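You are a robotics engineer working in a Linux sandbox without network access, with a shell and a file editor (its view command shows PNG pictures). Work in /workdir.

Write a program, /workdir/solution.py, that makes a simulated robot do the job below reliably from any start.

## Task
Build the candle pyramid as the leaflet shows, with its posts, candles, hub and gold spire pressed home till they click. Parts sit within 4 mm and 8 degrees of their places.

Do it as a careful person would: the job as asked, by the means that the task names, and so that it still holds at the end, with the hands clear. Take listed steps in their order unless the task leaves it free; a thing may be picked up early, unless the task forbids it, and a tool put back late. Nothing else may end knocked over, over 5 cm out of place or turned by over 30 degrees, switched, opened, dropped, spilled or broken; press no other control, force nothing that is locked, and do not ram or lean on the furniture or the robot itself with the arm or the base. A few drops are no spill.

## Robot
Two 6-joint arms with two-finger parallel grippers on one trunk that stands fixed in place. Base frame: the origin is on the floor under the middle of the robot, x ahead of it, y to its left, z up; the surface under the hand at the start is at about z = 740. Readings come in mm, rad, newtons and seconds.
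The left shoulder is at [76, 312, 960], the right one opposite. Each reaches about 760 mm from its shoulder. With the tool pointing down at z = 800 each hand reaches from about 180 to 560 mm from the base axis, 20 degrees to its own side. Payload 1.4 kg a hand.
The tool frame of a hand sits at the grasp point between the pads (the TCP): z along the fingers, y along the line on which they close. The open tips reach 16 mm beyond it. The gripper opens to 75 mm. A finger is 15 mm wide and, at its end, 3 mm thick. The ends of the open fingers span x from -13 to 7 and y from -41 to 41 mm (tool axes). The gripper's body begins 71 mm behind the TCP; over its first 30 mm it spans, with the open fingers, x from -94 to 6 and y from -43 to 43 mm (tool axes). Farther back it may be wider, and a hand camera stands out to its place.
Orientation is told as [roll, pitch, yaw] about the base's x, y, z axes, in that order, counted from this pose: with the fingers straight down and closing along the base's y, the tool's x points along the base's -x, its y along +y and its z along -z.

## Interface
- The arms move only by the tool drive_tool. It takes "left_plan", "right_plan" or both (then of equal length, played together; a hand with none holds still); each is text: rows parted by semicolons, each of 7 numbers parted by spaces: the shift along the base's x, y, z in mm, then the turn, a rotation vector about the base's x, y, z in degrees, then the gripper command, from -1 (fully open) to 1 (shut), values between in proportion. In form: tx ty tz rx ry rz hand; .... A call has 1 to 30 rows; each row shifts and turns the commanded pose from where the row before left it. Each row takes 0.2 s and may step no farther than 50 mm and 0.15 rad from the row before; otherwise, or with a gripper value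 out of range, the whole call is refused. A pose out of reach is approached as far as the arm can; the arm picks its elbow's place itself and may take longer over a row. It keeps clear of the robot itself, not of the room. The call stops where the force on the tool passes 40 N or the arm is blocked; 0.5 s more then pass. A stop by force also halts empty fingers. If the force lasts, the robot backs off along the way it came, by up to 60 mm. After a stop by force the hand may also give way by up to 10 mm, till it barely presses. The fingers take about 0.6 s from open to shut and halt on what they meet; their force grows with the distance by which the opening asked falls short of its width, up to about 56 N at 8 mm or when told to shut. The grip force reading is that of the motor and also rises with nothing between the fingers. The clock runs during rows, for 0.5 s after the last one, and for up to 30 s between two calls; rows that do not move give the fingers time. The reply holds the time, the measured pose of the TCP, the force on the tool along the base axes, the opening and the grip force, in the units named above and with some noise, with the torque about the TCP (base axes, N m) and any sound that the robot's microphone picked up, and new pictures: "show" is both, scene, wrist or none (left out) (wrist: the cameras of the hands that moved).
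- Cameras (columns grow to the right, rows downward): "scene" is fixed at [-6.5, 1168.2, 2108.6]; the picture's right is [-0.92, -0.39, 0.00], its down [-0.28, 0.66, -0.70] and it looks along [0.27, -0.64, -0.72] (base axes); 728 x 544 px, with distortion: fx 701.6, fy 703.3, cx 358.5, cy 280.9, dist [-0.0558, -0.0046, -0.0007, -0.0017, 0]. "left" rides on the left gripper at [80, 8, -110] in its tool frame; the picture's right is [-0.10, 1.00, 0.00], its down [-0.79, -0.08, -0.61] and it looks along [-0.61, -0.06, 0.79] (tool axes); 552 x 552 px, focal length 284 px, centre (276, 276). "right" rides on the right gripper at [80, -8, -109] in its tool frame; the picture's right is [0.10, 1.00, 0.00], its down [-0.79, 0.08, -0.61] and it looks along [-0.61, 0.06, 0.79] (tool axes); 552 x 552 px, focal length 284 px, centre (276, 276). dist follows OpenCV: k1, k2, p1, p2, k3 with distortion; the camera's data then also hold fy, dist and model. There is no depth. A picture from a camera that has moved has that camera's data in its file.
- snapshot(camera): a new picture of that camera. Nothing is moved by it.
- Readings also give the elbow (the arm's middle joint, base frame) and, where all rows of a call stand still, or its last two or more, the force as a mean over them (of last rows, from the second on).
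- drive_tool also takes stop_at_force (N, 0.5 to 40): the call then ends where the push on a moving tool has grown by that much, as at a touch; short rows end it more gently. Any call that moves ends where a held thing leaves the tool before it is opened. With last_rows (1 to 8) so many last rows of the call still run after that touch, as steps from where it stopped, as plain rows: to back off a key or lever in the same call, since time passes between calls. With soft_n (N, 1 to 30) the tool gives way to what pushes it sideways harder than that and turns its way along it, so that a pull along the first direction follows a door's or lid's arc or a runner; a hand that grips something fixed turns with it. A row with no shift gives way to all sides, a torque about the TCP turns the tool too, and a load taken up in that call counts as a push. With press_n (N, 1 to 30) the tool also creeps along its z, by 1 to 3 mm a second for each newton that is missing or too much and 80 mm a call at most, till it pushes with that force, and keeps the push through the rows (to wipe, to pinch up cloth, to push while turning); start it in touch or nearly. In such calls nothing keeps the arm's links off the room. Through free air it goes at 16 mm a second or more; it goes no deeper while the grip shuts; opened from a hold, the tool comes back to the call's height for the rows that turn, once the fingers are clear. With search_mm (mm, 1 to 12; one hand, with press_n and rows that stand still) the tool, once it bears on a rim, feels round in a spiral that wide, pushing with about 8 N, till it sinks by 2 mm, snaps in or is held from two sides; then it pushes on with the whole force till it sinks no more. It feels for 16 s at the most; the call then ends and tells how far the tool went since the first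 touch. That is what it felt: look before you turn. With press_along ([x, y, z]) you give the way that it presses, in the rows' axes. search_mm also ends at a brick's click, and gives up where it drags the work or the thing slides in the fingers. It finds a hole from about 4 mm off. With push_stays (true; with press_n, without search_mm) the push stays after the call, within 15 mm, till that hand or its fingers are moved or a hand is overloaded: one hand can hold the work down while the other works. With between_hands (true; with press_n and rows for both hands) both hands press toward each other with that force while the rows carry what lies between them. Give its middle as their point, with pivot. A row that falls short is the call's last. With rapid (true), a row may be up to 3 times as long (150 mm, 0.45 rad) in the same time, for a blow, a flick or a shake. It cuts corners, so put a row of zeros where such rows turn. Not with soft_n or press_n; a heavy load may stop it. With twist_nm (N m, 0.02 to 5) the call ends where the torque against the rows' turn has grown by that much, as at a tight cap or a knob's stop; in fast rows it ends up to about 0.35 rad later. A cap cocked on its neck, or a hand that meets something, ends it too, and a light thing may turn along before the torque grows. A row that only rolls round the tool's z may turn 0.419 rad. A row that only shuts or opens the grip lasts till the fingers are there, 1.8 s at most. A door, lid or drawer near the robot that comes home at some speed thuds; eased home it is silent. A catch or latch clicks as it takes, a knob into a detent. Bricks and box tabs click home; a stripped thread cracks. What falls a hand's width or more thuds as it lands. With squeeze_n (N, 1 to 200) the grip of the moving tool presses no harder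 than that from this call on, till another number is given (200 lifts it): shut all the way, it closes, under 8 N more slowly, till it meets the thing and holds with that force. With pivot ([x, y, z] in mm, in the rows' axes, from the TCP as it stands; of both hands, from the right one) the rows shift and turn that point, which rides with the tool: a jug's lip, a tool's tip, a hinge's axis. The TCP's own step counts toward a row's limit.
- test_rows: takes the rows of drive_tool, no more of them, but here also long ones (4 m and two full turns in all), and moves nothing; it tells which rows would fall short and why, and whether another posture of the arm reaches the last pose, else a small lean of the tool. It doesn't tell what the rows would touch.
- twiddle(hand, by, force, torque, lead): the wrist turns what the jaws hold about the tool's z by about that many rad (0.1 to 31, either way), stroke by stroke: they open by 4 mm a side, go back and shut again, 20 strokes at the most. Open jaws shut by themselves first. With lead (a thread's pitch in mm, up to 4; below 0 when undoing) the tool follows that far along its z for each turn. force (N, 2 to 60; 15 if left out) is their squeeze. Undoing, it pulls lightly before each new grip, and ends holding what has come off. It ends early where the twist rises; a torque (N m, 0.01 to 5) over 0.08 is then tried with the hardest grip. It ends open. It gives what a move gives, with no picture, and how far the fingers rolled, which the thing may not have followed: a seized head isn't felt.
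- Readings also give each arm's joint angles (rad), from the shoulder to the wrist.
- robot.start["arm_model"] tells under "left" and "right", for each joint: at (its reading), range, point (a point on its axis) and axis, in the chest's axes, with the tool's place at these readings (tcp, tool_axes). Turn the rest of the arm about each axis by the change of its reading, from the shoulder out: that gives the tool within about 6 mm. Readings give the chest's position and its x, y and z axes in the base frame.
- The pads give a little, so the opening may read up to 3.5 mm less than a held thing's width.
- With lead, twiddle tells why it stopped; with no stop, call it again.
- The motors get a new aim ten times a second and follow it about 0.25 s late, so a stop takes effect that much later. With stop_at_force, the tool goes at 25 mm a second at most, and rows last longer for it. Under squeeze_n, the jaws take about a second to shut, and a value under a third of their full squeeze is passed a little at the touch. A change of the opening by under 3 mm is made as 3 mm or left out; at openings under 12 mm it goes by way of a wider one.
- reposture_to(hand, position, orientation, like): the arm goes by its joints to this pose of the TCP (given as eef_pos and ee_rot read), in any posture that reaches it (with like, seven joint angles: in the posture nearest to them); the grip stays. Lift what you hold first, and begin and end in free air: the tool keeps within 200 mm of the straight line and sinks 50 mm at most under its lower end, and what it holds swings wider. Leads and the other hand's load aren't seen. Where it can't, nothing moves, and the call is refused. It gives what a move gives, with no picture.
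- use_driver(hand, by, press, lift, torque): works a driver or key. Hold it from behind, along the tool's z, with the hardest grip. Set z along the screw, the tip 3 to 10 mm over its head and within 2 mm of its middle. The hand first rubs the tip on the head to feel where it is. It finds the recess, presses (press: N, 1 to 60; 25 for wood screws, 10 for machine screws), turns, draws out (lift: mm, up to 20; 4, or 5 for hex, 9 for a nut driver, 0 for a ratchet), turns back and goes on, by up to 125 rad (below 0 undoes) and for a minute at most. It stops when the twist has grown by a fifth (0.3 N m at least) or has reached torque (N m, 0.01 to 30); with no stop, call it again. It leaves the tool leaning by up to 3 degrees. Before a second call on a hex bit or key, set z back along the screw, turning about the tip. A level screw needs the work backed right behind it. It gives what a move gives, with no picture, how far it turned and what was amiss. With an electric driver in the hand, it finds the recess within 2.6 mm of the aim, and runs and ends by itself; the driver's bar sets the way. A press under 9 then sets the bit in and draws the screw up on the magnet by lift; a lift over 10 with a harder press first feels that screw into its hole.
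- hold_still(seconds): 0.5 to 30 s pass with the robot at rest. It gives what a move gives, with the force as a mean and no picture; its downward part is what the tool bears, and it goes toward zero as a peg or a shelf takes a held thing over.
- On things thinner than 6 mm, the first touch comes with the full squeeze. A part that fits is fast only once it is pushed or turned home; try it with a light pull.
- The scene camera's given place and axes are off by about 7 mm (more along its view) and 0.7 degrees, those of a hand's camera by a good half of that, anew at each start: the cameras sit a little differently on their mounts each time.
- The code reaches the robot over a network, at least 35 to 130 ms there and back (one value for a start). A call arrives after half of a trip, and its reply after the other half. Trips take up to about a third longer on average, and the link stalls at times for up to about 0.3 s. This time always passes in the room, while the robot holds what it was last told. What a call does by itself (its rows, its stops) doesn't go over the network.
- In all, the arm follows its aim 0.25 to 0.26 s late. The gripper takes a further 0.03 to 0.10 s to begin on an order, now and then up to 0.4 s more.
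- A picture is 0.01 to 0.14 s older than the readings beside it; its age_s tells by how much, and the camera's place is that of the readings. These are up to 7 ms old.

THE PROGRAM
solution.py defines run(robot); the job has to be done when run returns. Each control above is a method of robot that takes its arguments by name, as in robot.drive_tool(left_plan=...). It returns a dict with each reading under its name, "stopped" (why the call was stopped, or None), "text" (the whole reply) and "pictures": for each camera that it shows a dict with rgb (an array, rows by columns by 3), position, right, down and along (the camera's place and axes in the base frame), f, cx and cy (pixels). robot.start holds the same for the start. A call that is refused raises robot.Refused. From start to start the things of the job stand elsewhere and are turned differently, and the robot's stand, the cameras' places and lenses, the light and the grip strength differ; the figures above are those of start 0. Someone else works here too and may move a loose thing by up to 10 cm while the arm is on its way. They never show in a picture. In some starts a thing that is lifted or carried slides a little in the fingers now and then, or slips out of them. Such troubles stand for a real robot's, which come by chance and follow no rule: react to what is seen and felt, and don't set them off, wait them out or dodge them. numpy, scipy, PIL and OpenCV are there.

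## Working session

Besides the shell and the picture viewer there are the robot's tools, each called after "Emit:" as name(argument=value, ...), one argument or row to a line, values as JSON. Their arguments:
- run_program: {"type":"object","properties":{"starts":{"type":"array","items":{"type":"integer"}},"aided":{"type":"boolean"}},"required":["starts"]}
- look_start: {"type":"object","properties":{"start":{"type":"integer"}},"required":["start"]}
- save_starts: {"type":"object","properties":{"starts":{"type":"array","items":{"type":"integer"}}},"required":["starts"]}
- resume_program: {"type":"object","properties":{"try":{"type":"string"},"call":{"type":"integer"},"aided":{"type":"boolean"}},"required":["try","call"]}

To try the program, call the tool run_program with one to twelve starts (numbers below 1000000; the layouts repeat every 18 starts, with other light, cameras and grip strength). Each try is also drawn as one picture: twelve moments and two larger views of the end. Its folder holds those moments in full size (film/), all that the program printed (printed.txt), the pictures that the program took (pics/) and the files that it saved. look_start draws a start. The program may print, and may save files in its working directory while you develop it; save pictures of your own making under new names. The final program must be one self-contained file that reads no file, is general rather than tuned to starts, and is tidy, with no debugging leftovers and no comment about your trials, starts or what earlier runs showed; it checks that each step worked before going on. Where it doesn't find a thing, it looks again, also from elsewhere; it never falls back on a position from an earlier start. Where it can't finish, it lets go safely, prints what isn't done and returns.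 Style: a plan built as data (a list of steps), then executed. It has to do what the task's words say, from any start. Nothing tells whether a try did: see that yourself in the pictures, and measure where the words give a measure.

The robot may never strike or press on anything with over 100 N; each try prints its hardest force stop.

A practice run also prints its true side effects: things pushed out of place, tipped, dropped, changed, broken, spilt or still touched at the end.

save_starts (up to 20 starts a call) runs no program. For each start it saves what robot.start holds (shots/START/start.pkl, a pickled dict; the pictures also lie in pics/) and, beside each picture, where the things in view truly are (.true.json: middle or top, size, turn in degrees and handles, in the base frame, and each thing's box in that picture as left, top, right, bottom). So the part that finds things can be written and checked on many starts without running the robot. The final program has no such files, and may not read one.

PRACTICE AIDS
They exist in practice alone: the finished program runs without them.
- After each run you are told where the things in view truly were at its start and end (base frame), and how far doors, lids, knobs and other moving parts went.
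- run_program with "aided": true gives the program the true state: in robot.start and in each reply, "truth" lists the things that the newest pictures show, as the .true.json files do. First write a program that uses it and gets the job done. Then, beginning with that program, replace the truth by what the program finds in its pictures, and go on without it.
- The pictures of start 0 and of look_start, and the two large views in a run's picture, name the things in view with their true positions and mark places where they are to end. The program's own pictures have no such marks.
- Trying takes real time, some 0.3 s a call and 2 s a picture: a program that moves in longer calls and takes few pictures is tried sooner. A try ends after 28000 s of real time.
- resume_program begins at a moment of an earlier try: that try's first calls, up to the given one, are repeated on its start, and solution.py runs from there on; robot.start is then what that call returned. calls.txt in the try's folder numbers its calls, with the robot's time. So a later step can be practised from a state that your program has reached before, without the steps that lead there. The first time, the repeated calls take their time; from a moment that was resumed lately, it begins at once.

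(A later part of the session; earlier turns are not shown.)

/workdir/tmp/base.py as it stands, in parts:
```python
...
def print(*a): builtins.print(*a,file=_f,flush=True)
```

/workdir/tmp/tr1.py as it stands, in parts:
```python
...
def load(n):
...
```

Emit:
run_program(
  starts=[542,543,544,545,546,547,548,549,550,551,552,553],
)

```text
start 542: the program ran to its end; ended at 1154 s after 732 calls; force stops 0; side effects: none; picture: runs/042_start542/film.png
truly, at the start (base frame, mm): pyramid base middle [492.0, -67.0, 772.0], turned -79.0 degrees; turntable middle [525.0, 136.0, 821.0], turned -64.0 degrees; little fir middle [456.0, 335.0, 767.0], turned -94.0 degrees; little fir middle [509.0, 276.0, 767.0], turned -64.0 degrees; little toadstool middle [306.0, 146.0, 760.0], turned -76.0 degrees; crown plate middle [546.0, -291.0, 745.0], turned -84.0 degrees; fan vane middle [402.0, -269.0, 766.0], turned -6.0 degrees; fan vane middle [398.0, -315.0, 766.0], turned -6.0 degrees; fan vane middle [393.0, -361.0, 766.0], turned -6.0 degrees; fan vane middle [388.0, -407.0, 766.0], turned -6.0 degrees; fan vane middle [384.0, -452.0, 766.0], turned -6.0 degrees; fan vane middle [379.0, -498.0, 766.0], turned -6.0 degrees; turned post middle [672.0, 350.0, 821.0], turned -115.0 degrees; red candle middle [617.0, 375.0, 781.0], turned -115.0 degrees; turned post middle [649.0, 300.0, 821.0], turned -115.0 degrees; red candle middle [594.0, 325.0, 781.0], turned -115.0 degrees
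truly, at the end (base frame, mm): pyramid base middle [495.0, -70.0, 772.0], turned -79.0 degrees; turntable middle [495.0, -70.0, 844.0], turned -76.0 degrees; little fir middle [503.0, -40.0, 798.0], turned 154.0 degrees; little fir middle [516.0, -92.0, 798.0], turned 75.0 degrees; little toadstool middle [465.0, -77.0, 791.0], turned -22.0 degrees; crown plate middle [511.0, -67.0, 890.0], turned -79.0 degrees; fan vane middle [437.0, -53.0, 939.0], turned 164.0 degrees; fan vane middle [451.0, -111.0, 939.0], turned -136.0 degrees; fan vane middle [509.0, -128.0, 939.0], turned -76.0 degrees; fan vane middle [552.0, -87.0, 939.0], turned -16.0 degrees; fan vane middle [480.0, -12.0, 939.0], turned 104.0 degrees; fan vane middle [538.0, -28.0, 940.0], turned 44.0 degrees; turned post middle [451.0, -20.0, 824.0], turned -161.0 degrees; red candle middle [408.0, -87.0, 797.0], turned -165.0 degrees; turned post middle [560.0, -57.0, 824.0], turned 178.0 degrees; red candle middle [552.0, -136.0, 797.0], turned -164.0 degrees
The pyramid is built.

start 543: the program ran to its end; ended at 1088 s after 643 calls; force stops 0; side effects: none; picture: runs/042_start543/film.png
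truly, at the start (base frame, mm): pyramid base middle [458.0, -18.0, 772.0], turned -89.0 degrees; turntable middle [550.0, 150.0, 821.0], turned -90.0 degrees; little fir middle [363.0, 290.0, 767.0], turned -83.0 degrees; little fir middle [278.0, 149.0, 767.0], turned -90.0 degrees; little toadstool middle [395.0, 187.0, 760.0], turned -107.0 degrees; crown plate middle [616.0, -296.0, 745.0], turned -120.0 degrees; fan vane middle [383.0, -267.0, 766.0], turned 0.0 degrees; fan vane middle [383.0, -313.0, 766.0], turned 0.0 degrees; fan vane middle [383.0, -359.0, 766.0], turned 0.0 degrees; fan vane middle [383.0, -405.0, 766.0], turned 0.0 degrees; fan vane middle [383.0, -451.0, 766.0], turned 0.0 degrees; fan vane middle [383.0, -497.0, 766.0], turned 0.0 degrees; turned post middle [517.0, 361.0, 821.0], turned -83.0 degrees; red candle middle [457.0, 354.0, 781.0], turned -83.0 degrees; turned post middle [523.0, 306.0, 821.0], turned -83.0 degrees; red candle middle [464.0, 299.0, 781.0], turned -83.0 degrees
truly, at the end (base frame, mm): pyramid base middle [458.0, -18.0, 772.0], turned -89.0 degrees; turntable middle [458.0, -18.0, 844.0], turned -88.0 degrees; little fir middle [472.0, 10.0, 798.0], turned -177.0 degrees; little fir middle [474.0, -44.0, 798.0], turned -44.0 degrees; little toadstool middle [427.0, -18.0, 791.0], turned -86.0 degrees; crown plate middle [475.0, -17.0, 890.0], turned -89.0 degrees; fan vane middle [405.0, 11.0, 939.0], turned 151.0 degrees; fan vane middle [510.0, -46.0, 939.0], turned -29.0 degrees; fan vane middle [459.0, -77.0, 939.0], turned -89.0 degrees; fan vane middle [456.0, 42.0, 939.0], turned 91.0 degrees; fan vane middle [406.0, -48.0, 939.0], turned -150.0 degrees; fan vane middle [509.0, 14.0, 939.0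], turned 32.0 degrees; turned post middle [426.0, -76.0, 824.0], turned -119.0 degrees; red candle middle [501.0, 59.0, 797.0], turned -139.0 degrees; turned post middle [524.0, -17.0, 824.0], turned -159.0 degrees; red candle middle [370.0, -19.0, 797.0], turned -123.0 degrees
The pyramid is built.

start 544: the program ran to its end; ended at 642 s after 294 calls; force stops 0; side effects: none; picture: runs/042_start544/film.png
truly, at the start (base frame, mm): pyramid base middle [501.0, -47.0, 772.0], turned -89.0 degrees; turntable middle [534.0, 152.0, 821.0], turned -97.0 degrees; little fir middle [398.0, 311.0, 767.0], turned -80.0 degrees; little fir middle [312.0, 99.0, 767.0], turned -100.0 degrees; little toadstool middle [353.0, 157.0, 760.0], turned -73.0 degrees; crown plate middle [568.0, -264.0, 745.0], turned -99.0 degrees; fan vane middle [418.0, -204.0, 766.0], turned -8.0 degrees; fan vane middle [411.0, -250.0, 766.0], turned -8.0 degrees; fan vane middle [404.0, -295.0, 766.0], turned -8.0 degrees; fan vane middle [397.0, -341.0, 766.0], turned -8.0 degrees; fan vane middle [391.0, -386.0, 766.0], turned -8.0 degrees; fan vane middle [384.0, -432.0, 766.0], turned -8.0 degrees; turned post middle [525.0, 401.0, 821.0], turned -91.0 degrees; red candle middle [465.0, 402.0, 781.0], turned -91.0 degrees; turned post middle [524.0, 346.0, 821.0], turned -91.0 degrees; red candle middle [464.0, 347.0, 781.0], turned -91.0 degrees
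truly, at the end (base frame, mm): pyramid base middle [501.0, -47.0, 772.0], turned -89.0 degrees; turntable middle [501.0, -48.0, 844.0], turned -130.0 degrees; little fir middle [530.0, -37.0, 798.0], turned 107.0 degrees; little fir middle [495.0, -78.0, 798.0], turned 38.0 degrees; little toadstool middle [477.0, -27.0, 791.0], turned -80.0 degrees; crown plate middle [568.0, -264.0, 745.0], turned -99.0 degrees; fan vane middle [418.0, -204.0, 766.0], turned -8.0 degrees; fan vane middle [411.0, -250.0, 766.0], turned -8.0 degrees; fan vane middle [404.0, -295.0, 766.0], turned -8.0 degrees; fan vane middle [397.0, -341.0, 766.0], turned -8.0 degrees; fan vane middle [391.0, -386.0, 766.0], turned -8.0 degrees; fan vane middle [384.0, -432.0, 766.0], turned -8.0 degrees; turned post middle [467.0, 9.0, 824.0], turned -144.0 degrees; red candle middle [461.0, 402.0, 781.0], turned -85.0 degrees; turned post middle [469.0, -105.0, 824.0], turned -126.0 degrees; red candle middle [462.0, 347.0, 781.0], turned -90.0 degrees
fit the fir: the fir has been moved
fit the candle: the candle has been moved
fit the candle: the candle has been moved
fit the candle: the candle has been moved
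fit the candle: the candle has been moved
fit the candle: the candle does not show where it should
fit the candle: the candle has been moved
fit the candle: the fingers missed the candle
fit the candle: the right arm finds no clear way
Not done: fit the candle, fit the candle, fit the candle, fit the crown plate, fit the hub, fit the vane, fit the vane, fit the vane, fit the vane, fit the vane, fit the vane, fit the spire, replace the vane rack, align the turntable, finish

start 545: the program ran to its end; ended at 1289 s after 760 calls; force stops 0; side effects: none; picture: runs/042_start545/film.png
truly, at the start (base frame, mm): pyramid base middle [459.0, -37.0, 772.0], turned -103.0 degrees; turntable middle [630.0, 160.0, 821.0], turned -88.0 degrees; little fir middle [383.0, 341.0, 767.0], turned -55.0 degrees; little fir middle [514.0, 185.0, 767.0], turned -84.0 degrees; little toadstool middle [428.0, 159.0, 760.0], turned -84.0 degrees; crown plate middle [519.0, -269.0, 745.0], turned -75.0 degrees; fan vane middle [316.0, -207.0, 766.0], turned 5.0 degrees; fan vane middle [321.0, -253.0, 766.0], turned 5.0 degrees; fan vane middle [325.0, -299.0, 766.0], turned 5.0 degrees; fan vane middle [329.0, -345.0, 766.0], turned 5.0 degrees; fan vane middle [334.0, -391.0, 766.0], turned 5.0 degrees; fan vane middle [338.0, -437.0, 766.0], turned 5.0 degrees; turned post middle [505.0, 377.0, 821.0], turned -80.0 degrees; red candle middle [446.0, 367.0, 781.0], turned -80.0 degrees; turned post middle [514.0, 323.0, 821.0], turned -80.0 degrees; red candle middle [455.0, 313.0, 781.0], turned -80.0 degrees
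truly, at the end (base frame, mm): pyramid base middle [459.0, -37.0, 772.0], turned -103.0 degrees; turntable middle [459.0, -37.0, 844.0], turned -104.0 degrees; little fir middle [480.0, -14.0, 798.0], turned 156.0 degrees; little fir middle [467.0, -66.0, 798.0], turned 32.0 degrees; little toadstool middle [429.0, -29.0, 791.0], turned -68.0 degrees; crown plate middle [475.0, -41.0, 890.0], turned -103.0 degrees; fan vane middle [502.0, -78.0, 939.0], turned -44.0 degrees; fan vane middle [445.0, -95.0, 939.0], turned -104.0 degrees; fan vane middle [416.0, 5.0, 939.0], turned 136.0 degrees; fan vane middle [401.0, -52.0, 939.0], turned -166.0 degrees; fan vane middle [473.0, 21.0, 939.0], turned 76.0 degrees; fan vane middle [516.0, -20.0, 939.0], turned 16.0 degrees; turned post middle [414.0, -85.0, 824.0], turned -128.0 degrees; red candle middle [373.0, -17.0, 797.0], turned -139.0 degrees; turned post middle [523.0, -52.0, 824.0], turned -166.0 degrees; red candle middle [519.0, 27.0, 797.0], turned -144.0 degrees
fit the hub: the right arm stopped short
fit the hub: the right arm stopped short
The pyramid is built.

start 546: the program ran to its end; ended at 1079 s after 674 calls; force stops 0; side effects: none; picture: runs/042_start546/film.png
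truly, at the start (base frame, mm): pyramid base middle [468.0, -52.0, 772.0], turned -94.0 degrees; turntable middle [548.0, 168.0, 821.0], turned -90.0 degrees; little fir middle [475.0, 330.0, 767.0], turned -91.0 degrees; little fir middle [431.0, 268.0, 767.0], turned -90.0 degrees; little toadstool middle [443.0, 167.0, 760.0], turned -125.0 degrees; crown plate middle [556.0, -275.0, 745.0], turned -81.0 degrees; fan vane middle [384.0, -200.0, 766.0], turned 2.0 degrees; fan vane middle [386.0, -246.0, 766.0], turned 2.0 degrees; fan vane middle [388.0, -292.0, 766.0], turned 2.0 degrees; fan vane middle [390.0, -338.0, 766.0], turned 2.0 degrees; fan vane middle [392.0, -384.0, 766.0], turned 2.0 degrees; fan vane middle [394.0, -430.0, 766.0], turned 2.0 degrees; turned post middle [637.0, 381.0, 821.0], turned -92.0 degrees; red candle middle [577.0, 384.0, 781.0], turned -92.0 degrees; turned post middle [634.0, 326.0, 821.0], turned -92.0 degrees; red candle middle [574.0, 329.0, 781.0], turned -92.0 degrees
truly, at the end (base frame, mm): pyramid base middle [468.0, -52.0, 772.0], turned -94.0 degrees; turntable middle [468.0, -52.0, 844.0], turned -94.0 degrees; little fir middle [485.0, -26.0, 798.0], turned 150.0 degrees; little fir middle [482.0, -79.0, 798.0], turned 19.0 degrees; little toadstool middle [437.0, -49.0, 791.0], turned -110.0 degrees; crown plate middle [485.0, -53.0, 890.0], turned -94.0 degrees; fan vane middle [521.0, -25.0, 939.0], turned 27.0 degrees; fan vane middle [464.0, -111.0, 939.0], turned -93.0 degrees; fan vane middle [518.0, -85.0, 939.0], turned -33.0 degrees; fan vane middle [418.0, -19.0, 939.0], turned 147.0 degrees; fan vane middle [414.0, -77.0, 939.0], turned -155.0 degrees; fan vane middle [471.0, 8.0, 939.0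], turned 87.0 degrees; turned post middle [534.0, -56.0, 824.0], turned -179.0 degrees; red candle middle [517.0, 21.0, 797.0], turned -155.0 degrees; turned post middle [439.0, 7.0, 824.0], turned -139.0 degrees; red candle middle [380.0, -46.0, 797.0], turned -149.0 degrees
The pyramid is built.

start 547: the program ran to its end; ended at 1145 s after 705 calls; force stops 0; side effects: none; picture: runs/042_start547/film.png
truly, at the start (base frame, mm): pyramid base middle [462.0, -38.0, 772.0], turned -80.0 degrees; turntable middle [553.0, 147.0, 821.0], turned -89.0 degrees; little fir middle [365.0, 340.0, 767.0], turned -68.0 degrees; little fir middle [477.0, 161.0, 767.0], turned -97.0 degrees; little toadstool middle [323.0, 168.0, 760.0], turned -91.0 degrees; crown plate middle [534.0, -271.0, 745.0], turned -75.0 degrees; fan vane middle [390.0, -247.0, 766.0], turned -4.0 degrees; fan vane middle [386.0, -293.0, 766.0], turned -4.0 degrees; fan vane middle [382.0, -339.0, 766.0], turned -4.0 degrees; fan vane middle [379.0, -385.0, 766.0], turned -4.0 degrees; fan vane middle [375.0, -431.0, 766.0], turned -4.0 degrees; fan vane middle [372.0, -476.0, 766.0], turned -4.0 degrees; turned post middle [540.0, 377.0, 821.0], turned -58.0 degrees; red candle middle [489.0, 345.0, 781.0], turned -58.0 degrees; turned post middle [569.0, 331.0, 821.0], turned -58.0 degrees; red candle middle [519.0, 299.0, 781.0], turned -58.0 degrees
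truly, at the end (base frame, mm): pyramid base middle [462.0, -38.0, 772.0], turned -80.0 degrees; turntable middle [462.0, -38.0, 844.0], turned -80.0 degrees; little fir middle [472.0, -8.0, 798.0], turned -178.0 degrees; little fir middle [482.0, -61.0, 798.0], turned 41.0 degrees; little toadstool middle [432.0, -43.0, 791.0], turned -37.0 degrees; crown plate middle [479.0, -35.0, 890.0], turned -80.0 degrees; fan vane middle [452.0, 21.0, 939.0], turned 100.0 degrees; fan vane middle [406.0, -17.0, 939.0], turned 160.0 degrees; fan vane middle [416.0, -76.0, 939.0], turned -141.0 degrees; fan vane middle [473.0, -97.0, 939.0], turned -80.0 degrees; fan vane middle [518.0, -58.0, 939.0], turned -20.0 degrees; fan vane middle [508.0, 1.0, 939.0], turned 40.0 degrees; turned post middle [440.0, -100.0, 824.0], turned -91.0 degrees; red candle middle [376.0, -54.0, 797.0], turned -104.0 degrees; turned post middle [527.0, -27.0, 824.0], turned -135.0 degrees; red candle middle [519.0, -106.0, 797.0], turned -100.0 degrees
The pyramid is built.

start 548: the program ran to its end; ended at 1122 s after 666 calls; force stops 0; side effects: none; picture: runs/042_start548/film.png
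truly, at the start (base frame, mm): pyramid base middle [476.0, -102.0, 772.0], turned -77.0 degrees; turntable middle [607.0, 95.0, 821.0], turned -77.0 degrees; little fir middle [432.0, 292.0, 767.0], turned -94.0 degrees; little fir middle [389.0, 166.0, 767.0], turned -106.0 degrees; little toadstool middle [412.0, 62.0, 760.0], turned -81.0 degrees; crown plate middle [647.0, -337.0, 745.0], turned -88.0 degrees; fan vane middle [387.0, -275.0, 766.0], turned 11.0 degrees; fan vane middle [395.0, -321.0, 766.0], turned 11.0 degrees; fan vane middle [404.0, -366.0, 766.0], turned 11.0 degrees; fan vane middle [414.0, -411.0, 766.0], turned 11.0 degrees; fan vane middle [423.0, -456.0, 766.0], turned 11.0 degrees; fan vane middle [432.0, -501.0, 766.0], turned 11.0 degrees; turned post middle [550.0, 362.0, 821.0], turned -64.0 degrees; red candle middle [496.0, 336.0, 781.0], turned -64.0 degrees; turned post middle [574.0, 312.0, 821.0], turned -64.0 degrees; red candle middle [520.0, 286.0, 781.0], turned -64.0 degrees
truly, at the end (base frame, mm): pyramid base middle [478.0, -104.0, 772.0], turned -79.0 degrees; turntable middle [478.0, -104.0, 844.0], turned -79.0 degrees; little fir middle [489.0, -74.0, 798.0], turned 166.0 degrees; little fir middle [499.0, -127.0, 798.0], turned 40.0 degrees; little toadstool middle [448.0, -109.0, 791.0], turned -37.0 degrees; crown plate middle [495.0, -100.0, 890.0], turned -79.0 degrees; fan vane middle [422.0, -84.0, 939.0], turned 161.0 degrees; fan vane middle [467.0, -45.0, 939.0], turned 101.0 degrees; fan vane middle [433.0, -142.0, 939.0], turned -139.0 degrees; fan vane middle [490.0, -162.0, 939.0], turned -79.0 degrees; fan vane middle [535.0, -123.0, 939.0], turned -19.0 degrees; fan vane middle [524.0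, -65.0, 939.0], turned 41.0 degrees; turned post middle [457.0, -166.0, 824.0], turned -97.0 degrees; red candle middle [536.0, -170.0, 797.0], turned -100.0 degrees; turned post middle [543.0, -91.0, 824.0], turned -136.0 degrees; red candle middle [507.0, -20.0, 797.0], turned -96.0 degrees
fit the crown plate: the fingers do not get round the crown plate
The pyramid is built.

start 549: the program ran to its end; ended at 1125 s after 692 calls; force stops 0; side effects: none; picture: runs/042_start549/film.png
truly, at the start (base frame, mm): pyramid base middle [466.0, -29.0, 772.0], turned -89.0 degrees; turntable middle [652.0, 139.0, 821.0], turned -87.0 degrees; little fir middle [353.0, 330.0, 767.0], turned -91.0 degrees; little fir middle [492.0, 177.0, 767.0], turned -76.0 degrees; little toadstool middle [415.0, 173.0, 760.0], turned -115.0 degrees; crown plate middle [540.0, -258.0, 745.0], turned -96.0 degrees; fan vane middle [344.0, -220.0, 766.0], turned 8.0 degrees; fan vane middle [350.0, -265.0, 766.0], turned 8.0 degrees; fan vane middle [356.0, -311.0, 766.0], turned 8.0 degrees; fan vane middle [363.0, -356.0, 766.0], turned 8.0 degrees; fan vane middle [369.0, -402.0, 766.0], turned 8.0 degrees; fan vane middle [375.0, -448.0, 766.0], turned 8.0 degrees; turned post middle [631.0, 377.0, 821.0], turned -67.0 degrees; red candle middle [576.0, 353.0, 781.0], turned -67.0 degrees; turned post middle [653.0, 326.0, 821.0], turned -67.0 degrees; red candle middle [598.0, 303.0, 781.0], turned -67.0 degrees
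truly, at the end (base frame, mm): pyramid base middle [466.0, -29.0, 772.0], turned -89.0 degrees; turntable middle [465.0, -29.0, 844.0], turned -88.0 degrees; little fir middle [482.0, -55.0, 798.0], turned -4.0 degrees; little fir middle [480.0, -1.0, 798.0], turned -178.0 degrees; little toadstool middle [435.0, -30.0, 791.0], turned -96.0 degrees; crown plate middle [483.0, -29.0, 890.0], turned -89.0 degrees; fan vane middle [467.0, -89.0, 939.0], turned -88.0 degrees; fan vane middle [518.0, -58.0, 939.0], turned -28.0 degrees; fan vane middle [516.0, 2.0, 939.0], turned 32.0 degrees; fan vane middle [413.0, -1.0, 939.0], turned 152.0 degrees; fan vane middle [414.0, -59.0, 939.0], turned -150.0 degrees; fan vane middle [463.0, 31.0, 939.0], turned 92.0 degrees; turned post middle [433.0, -87.0, 824.0], turned -100.0 degrees; red candle middle [511.0, -105.0, 797.0], turned -113.0 degrees; turned post middle [532.0, -28.0, 824.0], turned -151.0 degrees; red candle middle [378.0, -30.0, 797.0], turned -103.0 degrees
The pyramid is built.

start 550: the program ran to its end; ended at 1244 s after 730 calls; force stops 0; side effects: none; picture: runs/042_start550/film.png
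truly, at the start (base frame, mm): pyramid base middle [514.0, -42.0, 772.0], turned -108.0 degrees; turntable middle [576.0, 172.0, 821.0], turned -91.0 degrees; little fir middle [308.0, 252.0, 767.0], turned -120.0 degrees; little fir middle [485.0, 151.0, 767.0], turned -67.0 degrees; little toadstool middle [318.0, 116.0, 760.0], turned -88.0 degrees; crown plate middle [609.0, -312.0, 745.0], turned -93.0 degrees; fan vane middle [412.0, -227.0, 766.0], turned -10.0 degrees; fan vane middle [404.0, -273.0, 766.0], turned -10.0 degrees; fan vane middle [395.0, -318.0, 766.0], turned -10.0 degrees; fan vane middle [387.0, -363.0, 766.0], turned -10.0 degrees; fan vane middle [379.0, -408.0, 766.0], turned -10.0 degrees; fan vane middle [371.0, -454.0, 766.0], turned -10.0 degrees; turned post middle [500.0, 380.0, 821.0], turned -86.0 degrees; red candle middle [440.0, 376.0, 781.0], turned -86.0 degrees; turned post middle [504.0, 325.0, 821.0], turned -86.0 degrees; red candle middle [444.0, 321.0, 781.0], turned -86.0 degrees
truly, at the end (base frame, mm): pyramid base middle [514.0, -42.0, 772.0], turned -108.0 degrees; turntable middle [514.0, -41.0, 844.0], turned -106.0 degrees; little fir middle [521.0, -71.0, 798.0], turned -100.0 degrees; little fir middle [536.0, -19.0, 798.0], turned -179.0 degrees; little toadstool middle [484.0, -32.0, 791.0], turned -42.0 degrees; crown plate middle [530.0, -46.0, 890.0], turned -107.0 degrees; fan vane middle [530.0, 16.0, 939.0], turned 74.0 degrees; fan vane middle [472.0, 2.0, 939.0], turned 134.0 degrees; fan vane middle [455.0, -55.0, 939.0], turned -167.0 degrees; fan vane middle [556.0, -84.0, 939.0], turned -46.0 degrees; fan vane middle [498.0, -99.0, 939.0], turned -106.0 degrees; fan vane middle [572.0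, -26.0, 939.0], turned 14.0 degrees; turned post middle [577.0, -61.0, 824.0], turned -179.0 degrees; red candle middle [579.0, 18.0, 797.0], turned -167.0 degrees; turned post middle [465.0, -86.0, 824.0], turned -127.0 degrees; red candle middle [430.0, -15.0, 797.0], turned -133.0 degrees
The pyramid is built.

start 551: the program ran to its end; ended at 1171 s after 707 calls; force stops 0; side effects: none; picture: runs/042_start551/film.png
truly, at the start (base frame, mm): pyramid base middle [501.0, -37.0, 772.0], turned -82.0 degrees; turntable middle [469.0, 172.0, 821.0], turned -99.0 degrees; little fir middle [451.0, 360.0, 767.0], turned -120.0 degrees; little fir middle [463.0, 265.0, 767.0], turned -64.0 degrees; little toadstool middle [332.0, 141.0, 760.0], turned -57.0 degrees; crown plate middle [531.0, -282.0, 745.0], turned -95.0 degrees; fan vane middle [363.0, -258.0, 766.0], turned -10.0 degrees; fan vane middle [355.0, -303.0, 766.0], turned -10.0 degrees; fan vane middle [347.0, -349.0, 766.0], turned -10.0 degrees; fan vane middle [339.0, -394.0, 766.0], turned -10.0 degrees; fan vane middle [331.0, -439.0, 766.0], turned -10.0 degrees; fan vane middle [323.0, -484.0, 766.0], turned -10.0 degrees; turned post middle [634.0, 375.0, 821.0], turned -95.0 degrees; red candle middle [574.0, 380.0, 781.0], turned -95.0 degrees; turned post middle [629.0, 320.0, 821.0], turned -95.0 degrees; red candle middle [569.0, 325.0, 781.0], turned -95.0 degrees
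truly, at the end (base frame, mm): pyramid base middle [500.0, -37.0, 772.0], turned -82.0 degrees; turntable middle [500.0, -37.0, 844.0], turned -82.0 degrees; little fir middle [512.0, -8.0, 798.0], turned 127.0 degrees; little fir middle [519.0, -61.0, 798.0], turned 64.0 degrees; little toadstool middle [470.0, -41.0, 791.0], turned -14.0 degrees; crown plate middle [517.0, -35.0, 890.0], turned -82.0 degrees; fan vane middle [510.0, -96.0, 939.0], turned -81.0 degrees; fan vane middle [490.0, 22.0, 939.0], turned 99.0 degrees; fan vane middle [444.0, -16.0, 939.0], turned 159.0 degrees; fan vane middle [453.0, -74.0, 939.0], turned -142.0 degrees; fan vane middle [556.0, -58.0, 939.0], turned -21.0 degrees; fan vane middle [546.0, 1.0, 939.0], turned 39.0 degrees; turned post middle [459.0, 15.0, 824.0], turned -138.0 degrees; red candle middle [413.0, -50.0, 797.0], turned -148.0 degrees; turned post middle [566.0, -27.0, 824.0], turned -172.0 degrees; red candle middle [555.0, -106.0, 797.0], turned -133.0 degrees
The pyramid is built.

start 552: the program ran to its end; ended at 1142 s after 682 calls; force stops 0; side effects: none; picture: runs/042_start552/film.png
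truly, at the start (base frame, mm): pyramid base middle [507.0, -61.0, 772.0], turned -75.0 degrees; turntable middle [505.0, 143.0, 821.0], turned -79.0 degrees; little fir middle [306.0, 222.0, 767.0], turned -62.0 degrees; little fir middle [400.0, 108.0, 767.0], turned -107.0 degrees; little toadstool middle [287.0, 135.0, 760.0], turned -122.0 degrees; crown plate middle [555.0, -301.0, 745.0], turned -86.0 degrees; fan vane middle [401.0, -283.0, 766.0], turned -14.0 degrees; fan vane middle [389.0, -328.0, 766.0], turned -14.0 degrees; fan vane middle [377.0, -372.0, 766.0], turned -14.0 degrees; fan vane middle [366.0, -417.0, 766.0], turned -15.0 degrees; fan vane middle [354.0, -461.0, 766.0], turned -15.0 degrees; fan vane middle [343.0, -506.0, 766.0], turned -15.0 degrees; turned post middle [541.0, 360.0, 821.0], turned -83.0 degrees; red candle middle [481.0, 353.0, 781.0], turned -83.0 degrees; turned post middle [548.0, 305.0, 821.0], turned -83.0 degrees; red candle middle [488.0, 298.0, 781.0], turned -83.0 degrees
truly, at the end (base frame, mm): pyramid base middle [509.0, -62.0, 772.0], turned -76.0 degrees; turntable middle [509.0, -62.0, 844.0], turned -78.0 degrees; little fir middle [530.0, -85.0, 798.0], turned 5.0 degrees; little fir middle [518.0, -32.0, 798.0], turned -179.0 degrees; little toadstool middle [478.0, -68.0, 791.0], turned -163.0 degrees; crown plate middle [525.0, -58.0, 890.0], turned -76.0 degrees; fan vane middle [496.0, -3.0, 939.0], turned 102.0 degrees; fan vane middle [452.0, -44.0, 939.0], turned 162.0 degrees; fan vane middle [464.0, -102.0, 939.0], turned -138.0 degrees; fan vane middle [521.0, -121.0, 939.0], turned -78.0 degrees; fan vane middle [566.0, -81.0, 939.0], turned -18.0 degrees; fan vane middle [553.0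, -22.0, 939.0], turned 42.0 degrees; turned post middle [491.0, -125.0, 824.0], turned -111.0 degrees; red candle middle [533.0, 23.0, 797.0], turned -132.0 degrees; turned post middle [463.0, -15.0, 824.0], turned -121.0 degrees; red candle middle [423.0, -84.0, 797.0], turned -126.0 degrees
The pyramid is built.

start 553: the program ran to its end; ended at 1101 s after 661 calls; force stops 0; side effects: none; picture: runs/042_start553/film.png
truly, at the start (base frame, mm): pyramid base middle [496.0, -67.0, 772.0], turned -92.0 degrees; turntable middle [574.0, 131.0, 821.0], turned -92.0 degrees; little fir middle [453.0, 284.0, 767.0], turned -64.0 degrees; little fir middle [343.0, 117.0, 767.0], turned -63.0 degrees; little toadstool middle [489.0, 110.0, 760.0], turned -85.0 degrees; crown plate middle [521.0, -282.0, 745.0], turned -101.0 degrees; fan vane middle [379.0, -232.0, 766.0], turned 2.0 degrees; fan vane middle [381.0, -279.0, 766.0], turned 2.0 degrees; fan vane middle [382.0, -324.0, 766.0], turned 2.0 degrees; fan vane middle [384.0, -370.0, 766.0], turned 2.0 degrees; fan vane middle [385.0, -416.0, 766.0], turned 2.0 degrees; fan vane middle [387.0, -462.0, 766.0], turned 2.0 degrees; turned post middle [569.0, 373.0, 821.0], turned -82.0 degrees; red candle middle [509.0, 365.0, 781.0], turned -82.0 degrees; turned post middle [577.0, 319.0, 821.0], turned -82.0 degrees; red candle middle [517.0, 310.0, 781.0], turned -82.0 degrees
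truly, at the end (base frame, mm): pyramid base middle [497.0, -68.0, 772.0], turned -93.0 degrees; turntable middle [497.0, -68.0, 844.0], turned -92.0 degrees; little fir middle [513.0, -41.0, 798.0], turned 179.0 degrees; little fir middle [512.0, -95.0, 798.0], turned 86.0 degrees; little toadstool middle [466.0, -67.0, 791.0], turned -63.0 degrees; crown plate middle [514.0, -69.0, 890.0], turned -92.0 degrees; fan vane middle [495.0, -128.0, 939.0], turned -92.0 degrees; fan vane middle [550.0, -39.0, 939.0], turned 28.0 degrees; fan vane middle [548.0, -100.0, 939.0], turned -32.0 degrees; fan vane middle [444.0, -95.0, 939.0], turned -153.0 degrees; fan vane middle [498.0, -8.0, 939.0], turned 88.0 degrees; fan vane middle [446.0, -37.0, 939.0], turned 148.0 degrees; turned post middle [462.0, -124.0, 824.0], turned -123.0 degrees; red candle middle [538.0, -146.0, 797.0], turned -123.0 degrees; turned post middle [467.0, -10.0, 824.0], turned -127.0 degrees; red candle middle [409.0, -64.0, 797.0], turned -122.0 degrees
fit the crown plate: the right arm finds no clear way
The pyramid is built.
```

```bash
cd /workdir && cmp solution.py final_042.py && echo same && cp -r src src_bak_042 2>/dev/null; python3 - <<'E'
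import cv2, numpy as np, glob, json, os
run='runs/042_start544'
fs=sorted(glob.glob(run+'/pics/*.png'))[3:]
snaps=[l.split() for l in open(run+'/calls.txt') if 'snapshot' in l]
print(len(fs),len(snaps))
ims=[]
for f,s in zip(fs,snaps):
    if int(s[0])>=232:
        im=cv2.imread(f)[::-1,::-1].copy(); j=json.load(open(f[:-4]+'.json'))
        cv2.putText(im,s[0]+' '+os.path.basename(f),(5,540),0,0.8,(0,255,255),2); ims.append(cv2.resize(im,(350,350)))
        print(s[:2],os.path.basename(f), j.get('position'))
ims=ims[:20]
while len(ims)<20: ims.append(ims[-1]*0)
cv2.imwrite('tmp/z.png',np.vstack([np.hstack(ims[k:k+5]) for k in (0,5,10,15)]))
E
```

```text
same
85 85
['233', '485.8'] 267_left.png [358.4, 94.5, 869.6]
['235', '489.2'] 269_left.png [358.4, 92.7, 870.6]
['237', '492.3'] 271_left.png [357.9, 91.7, 870.8]
['245', '504.7'] 280_left.png [356.2, 94.4, 957.7]
['248', '516.6'] 283_right.png [422.3, 140.6, 837.8]
['253', '531.6'] 289_left.png [273.3, 394.1, 900.9]
['258', '546.5'] 294_right.png [375.2, 179.9, 849.7]
['263', '563.1'] 300_left.png [309.3, 356.0, 900.7]
['268', '581.7'] 305_right.png [443.8, 137.9, 850.3]
['273', '591.0'] 311_left.png [259.8, 289.6, 1021.0]
['276', '601.8'] 314_right.png [374.0, 172.0, 843.7]
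['281', '618.0'] 319_left.png [301.3, 380.9, 900.9]
['283', '620.2'] 321_left.png [314.4, 362.7, 849.3]
['291', '632.2'] 330_left.png [253.0, 343.7, 1020.7]
```

View /workdir/tmp/z.png

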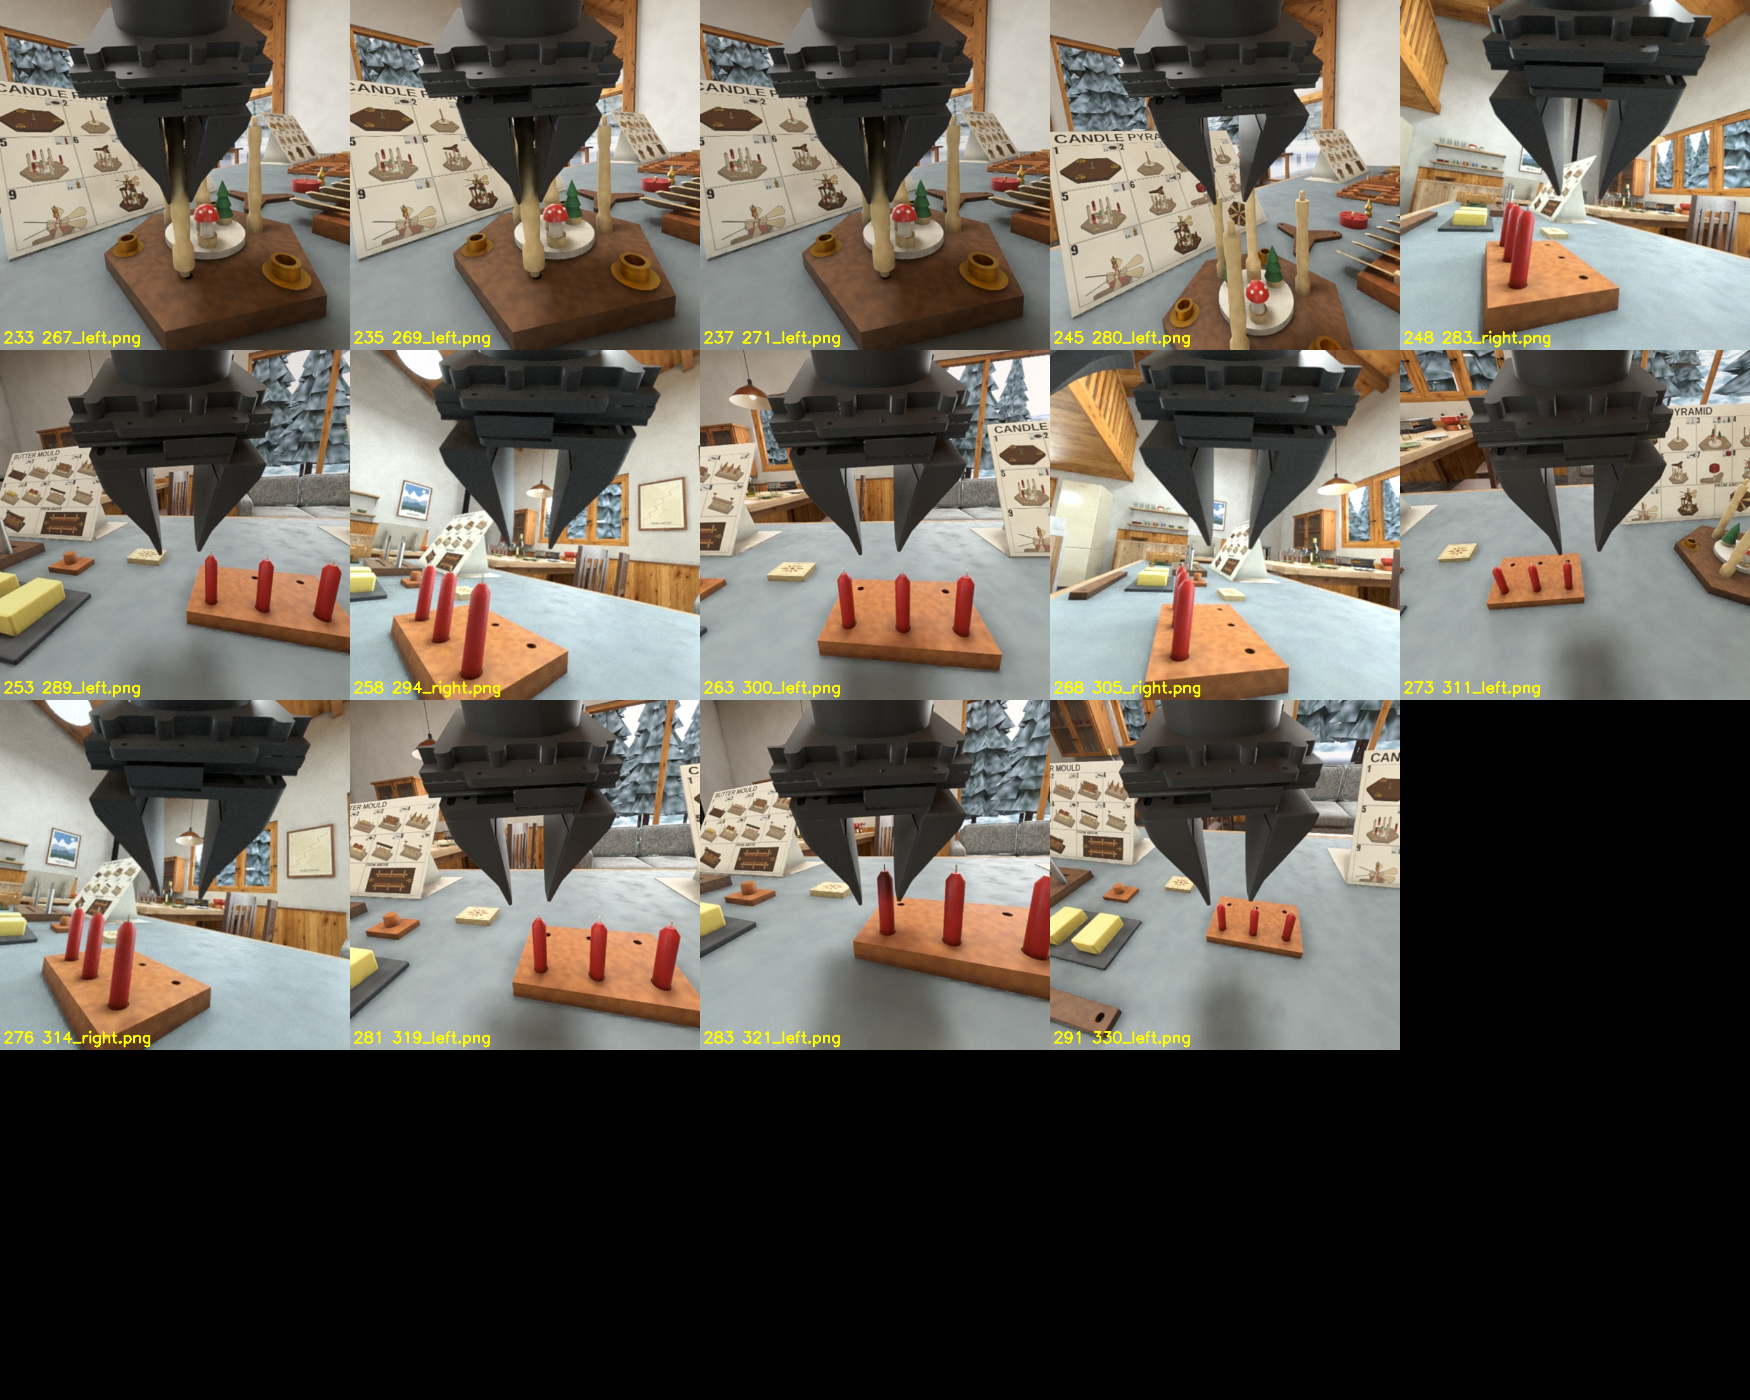

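```bash
cd /workdir; cmp solution.py final_042.py && echo same; wc -l solution.py; ls -d tries/* runs/* 2>/dev/null | tail -15; ls
```

```text
same
2227 solution.py
runs/041_start538
runs/041_start539
runs/041_start540
runs/042_start542
runs/042_start543
runs/042_start544
runs/042_start545
runs/042_start546
runs/042_start547
runs/042_start548
runs/042_start549
runs/042_start550
runs/042_start551
runs/042_start552
runs/042_start553
final_041.py
final_042.py
mk.sh
pics
runs
shots
solution.py
src
src_bak_021
src_bak_034
src_bak_036
src_bak_038
src_bak_040
src_bak_042
start0
tmp
```

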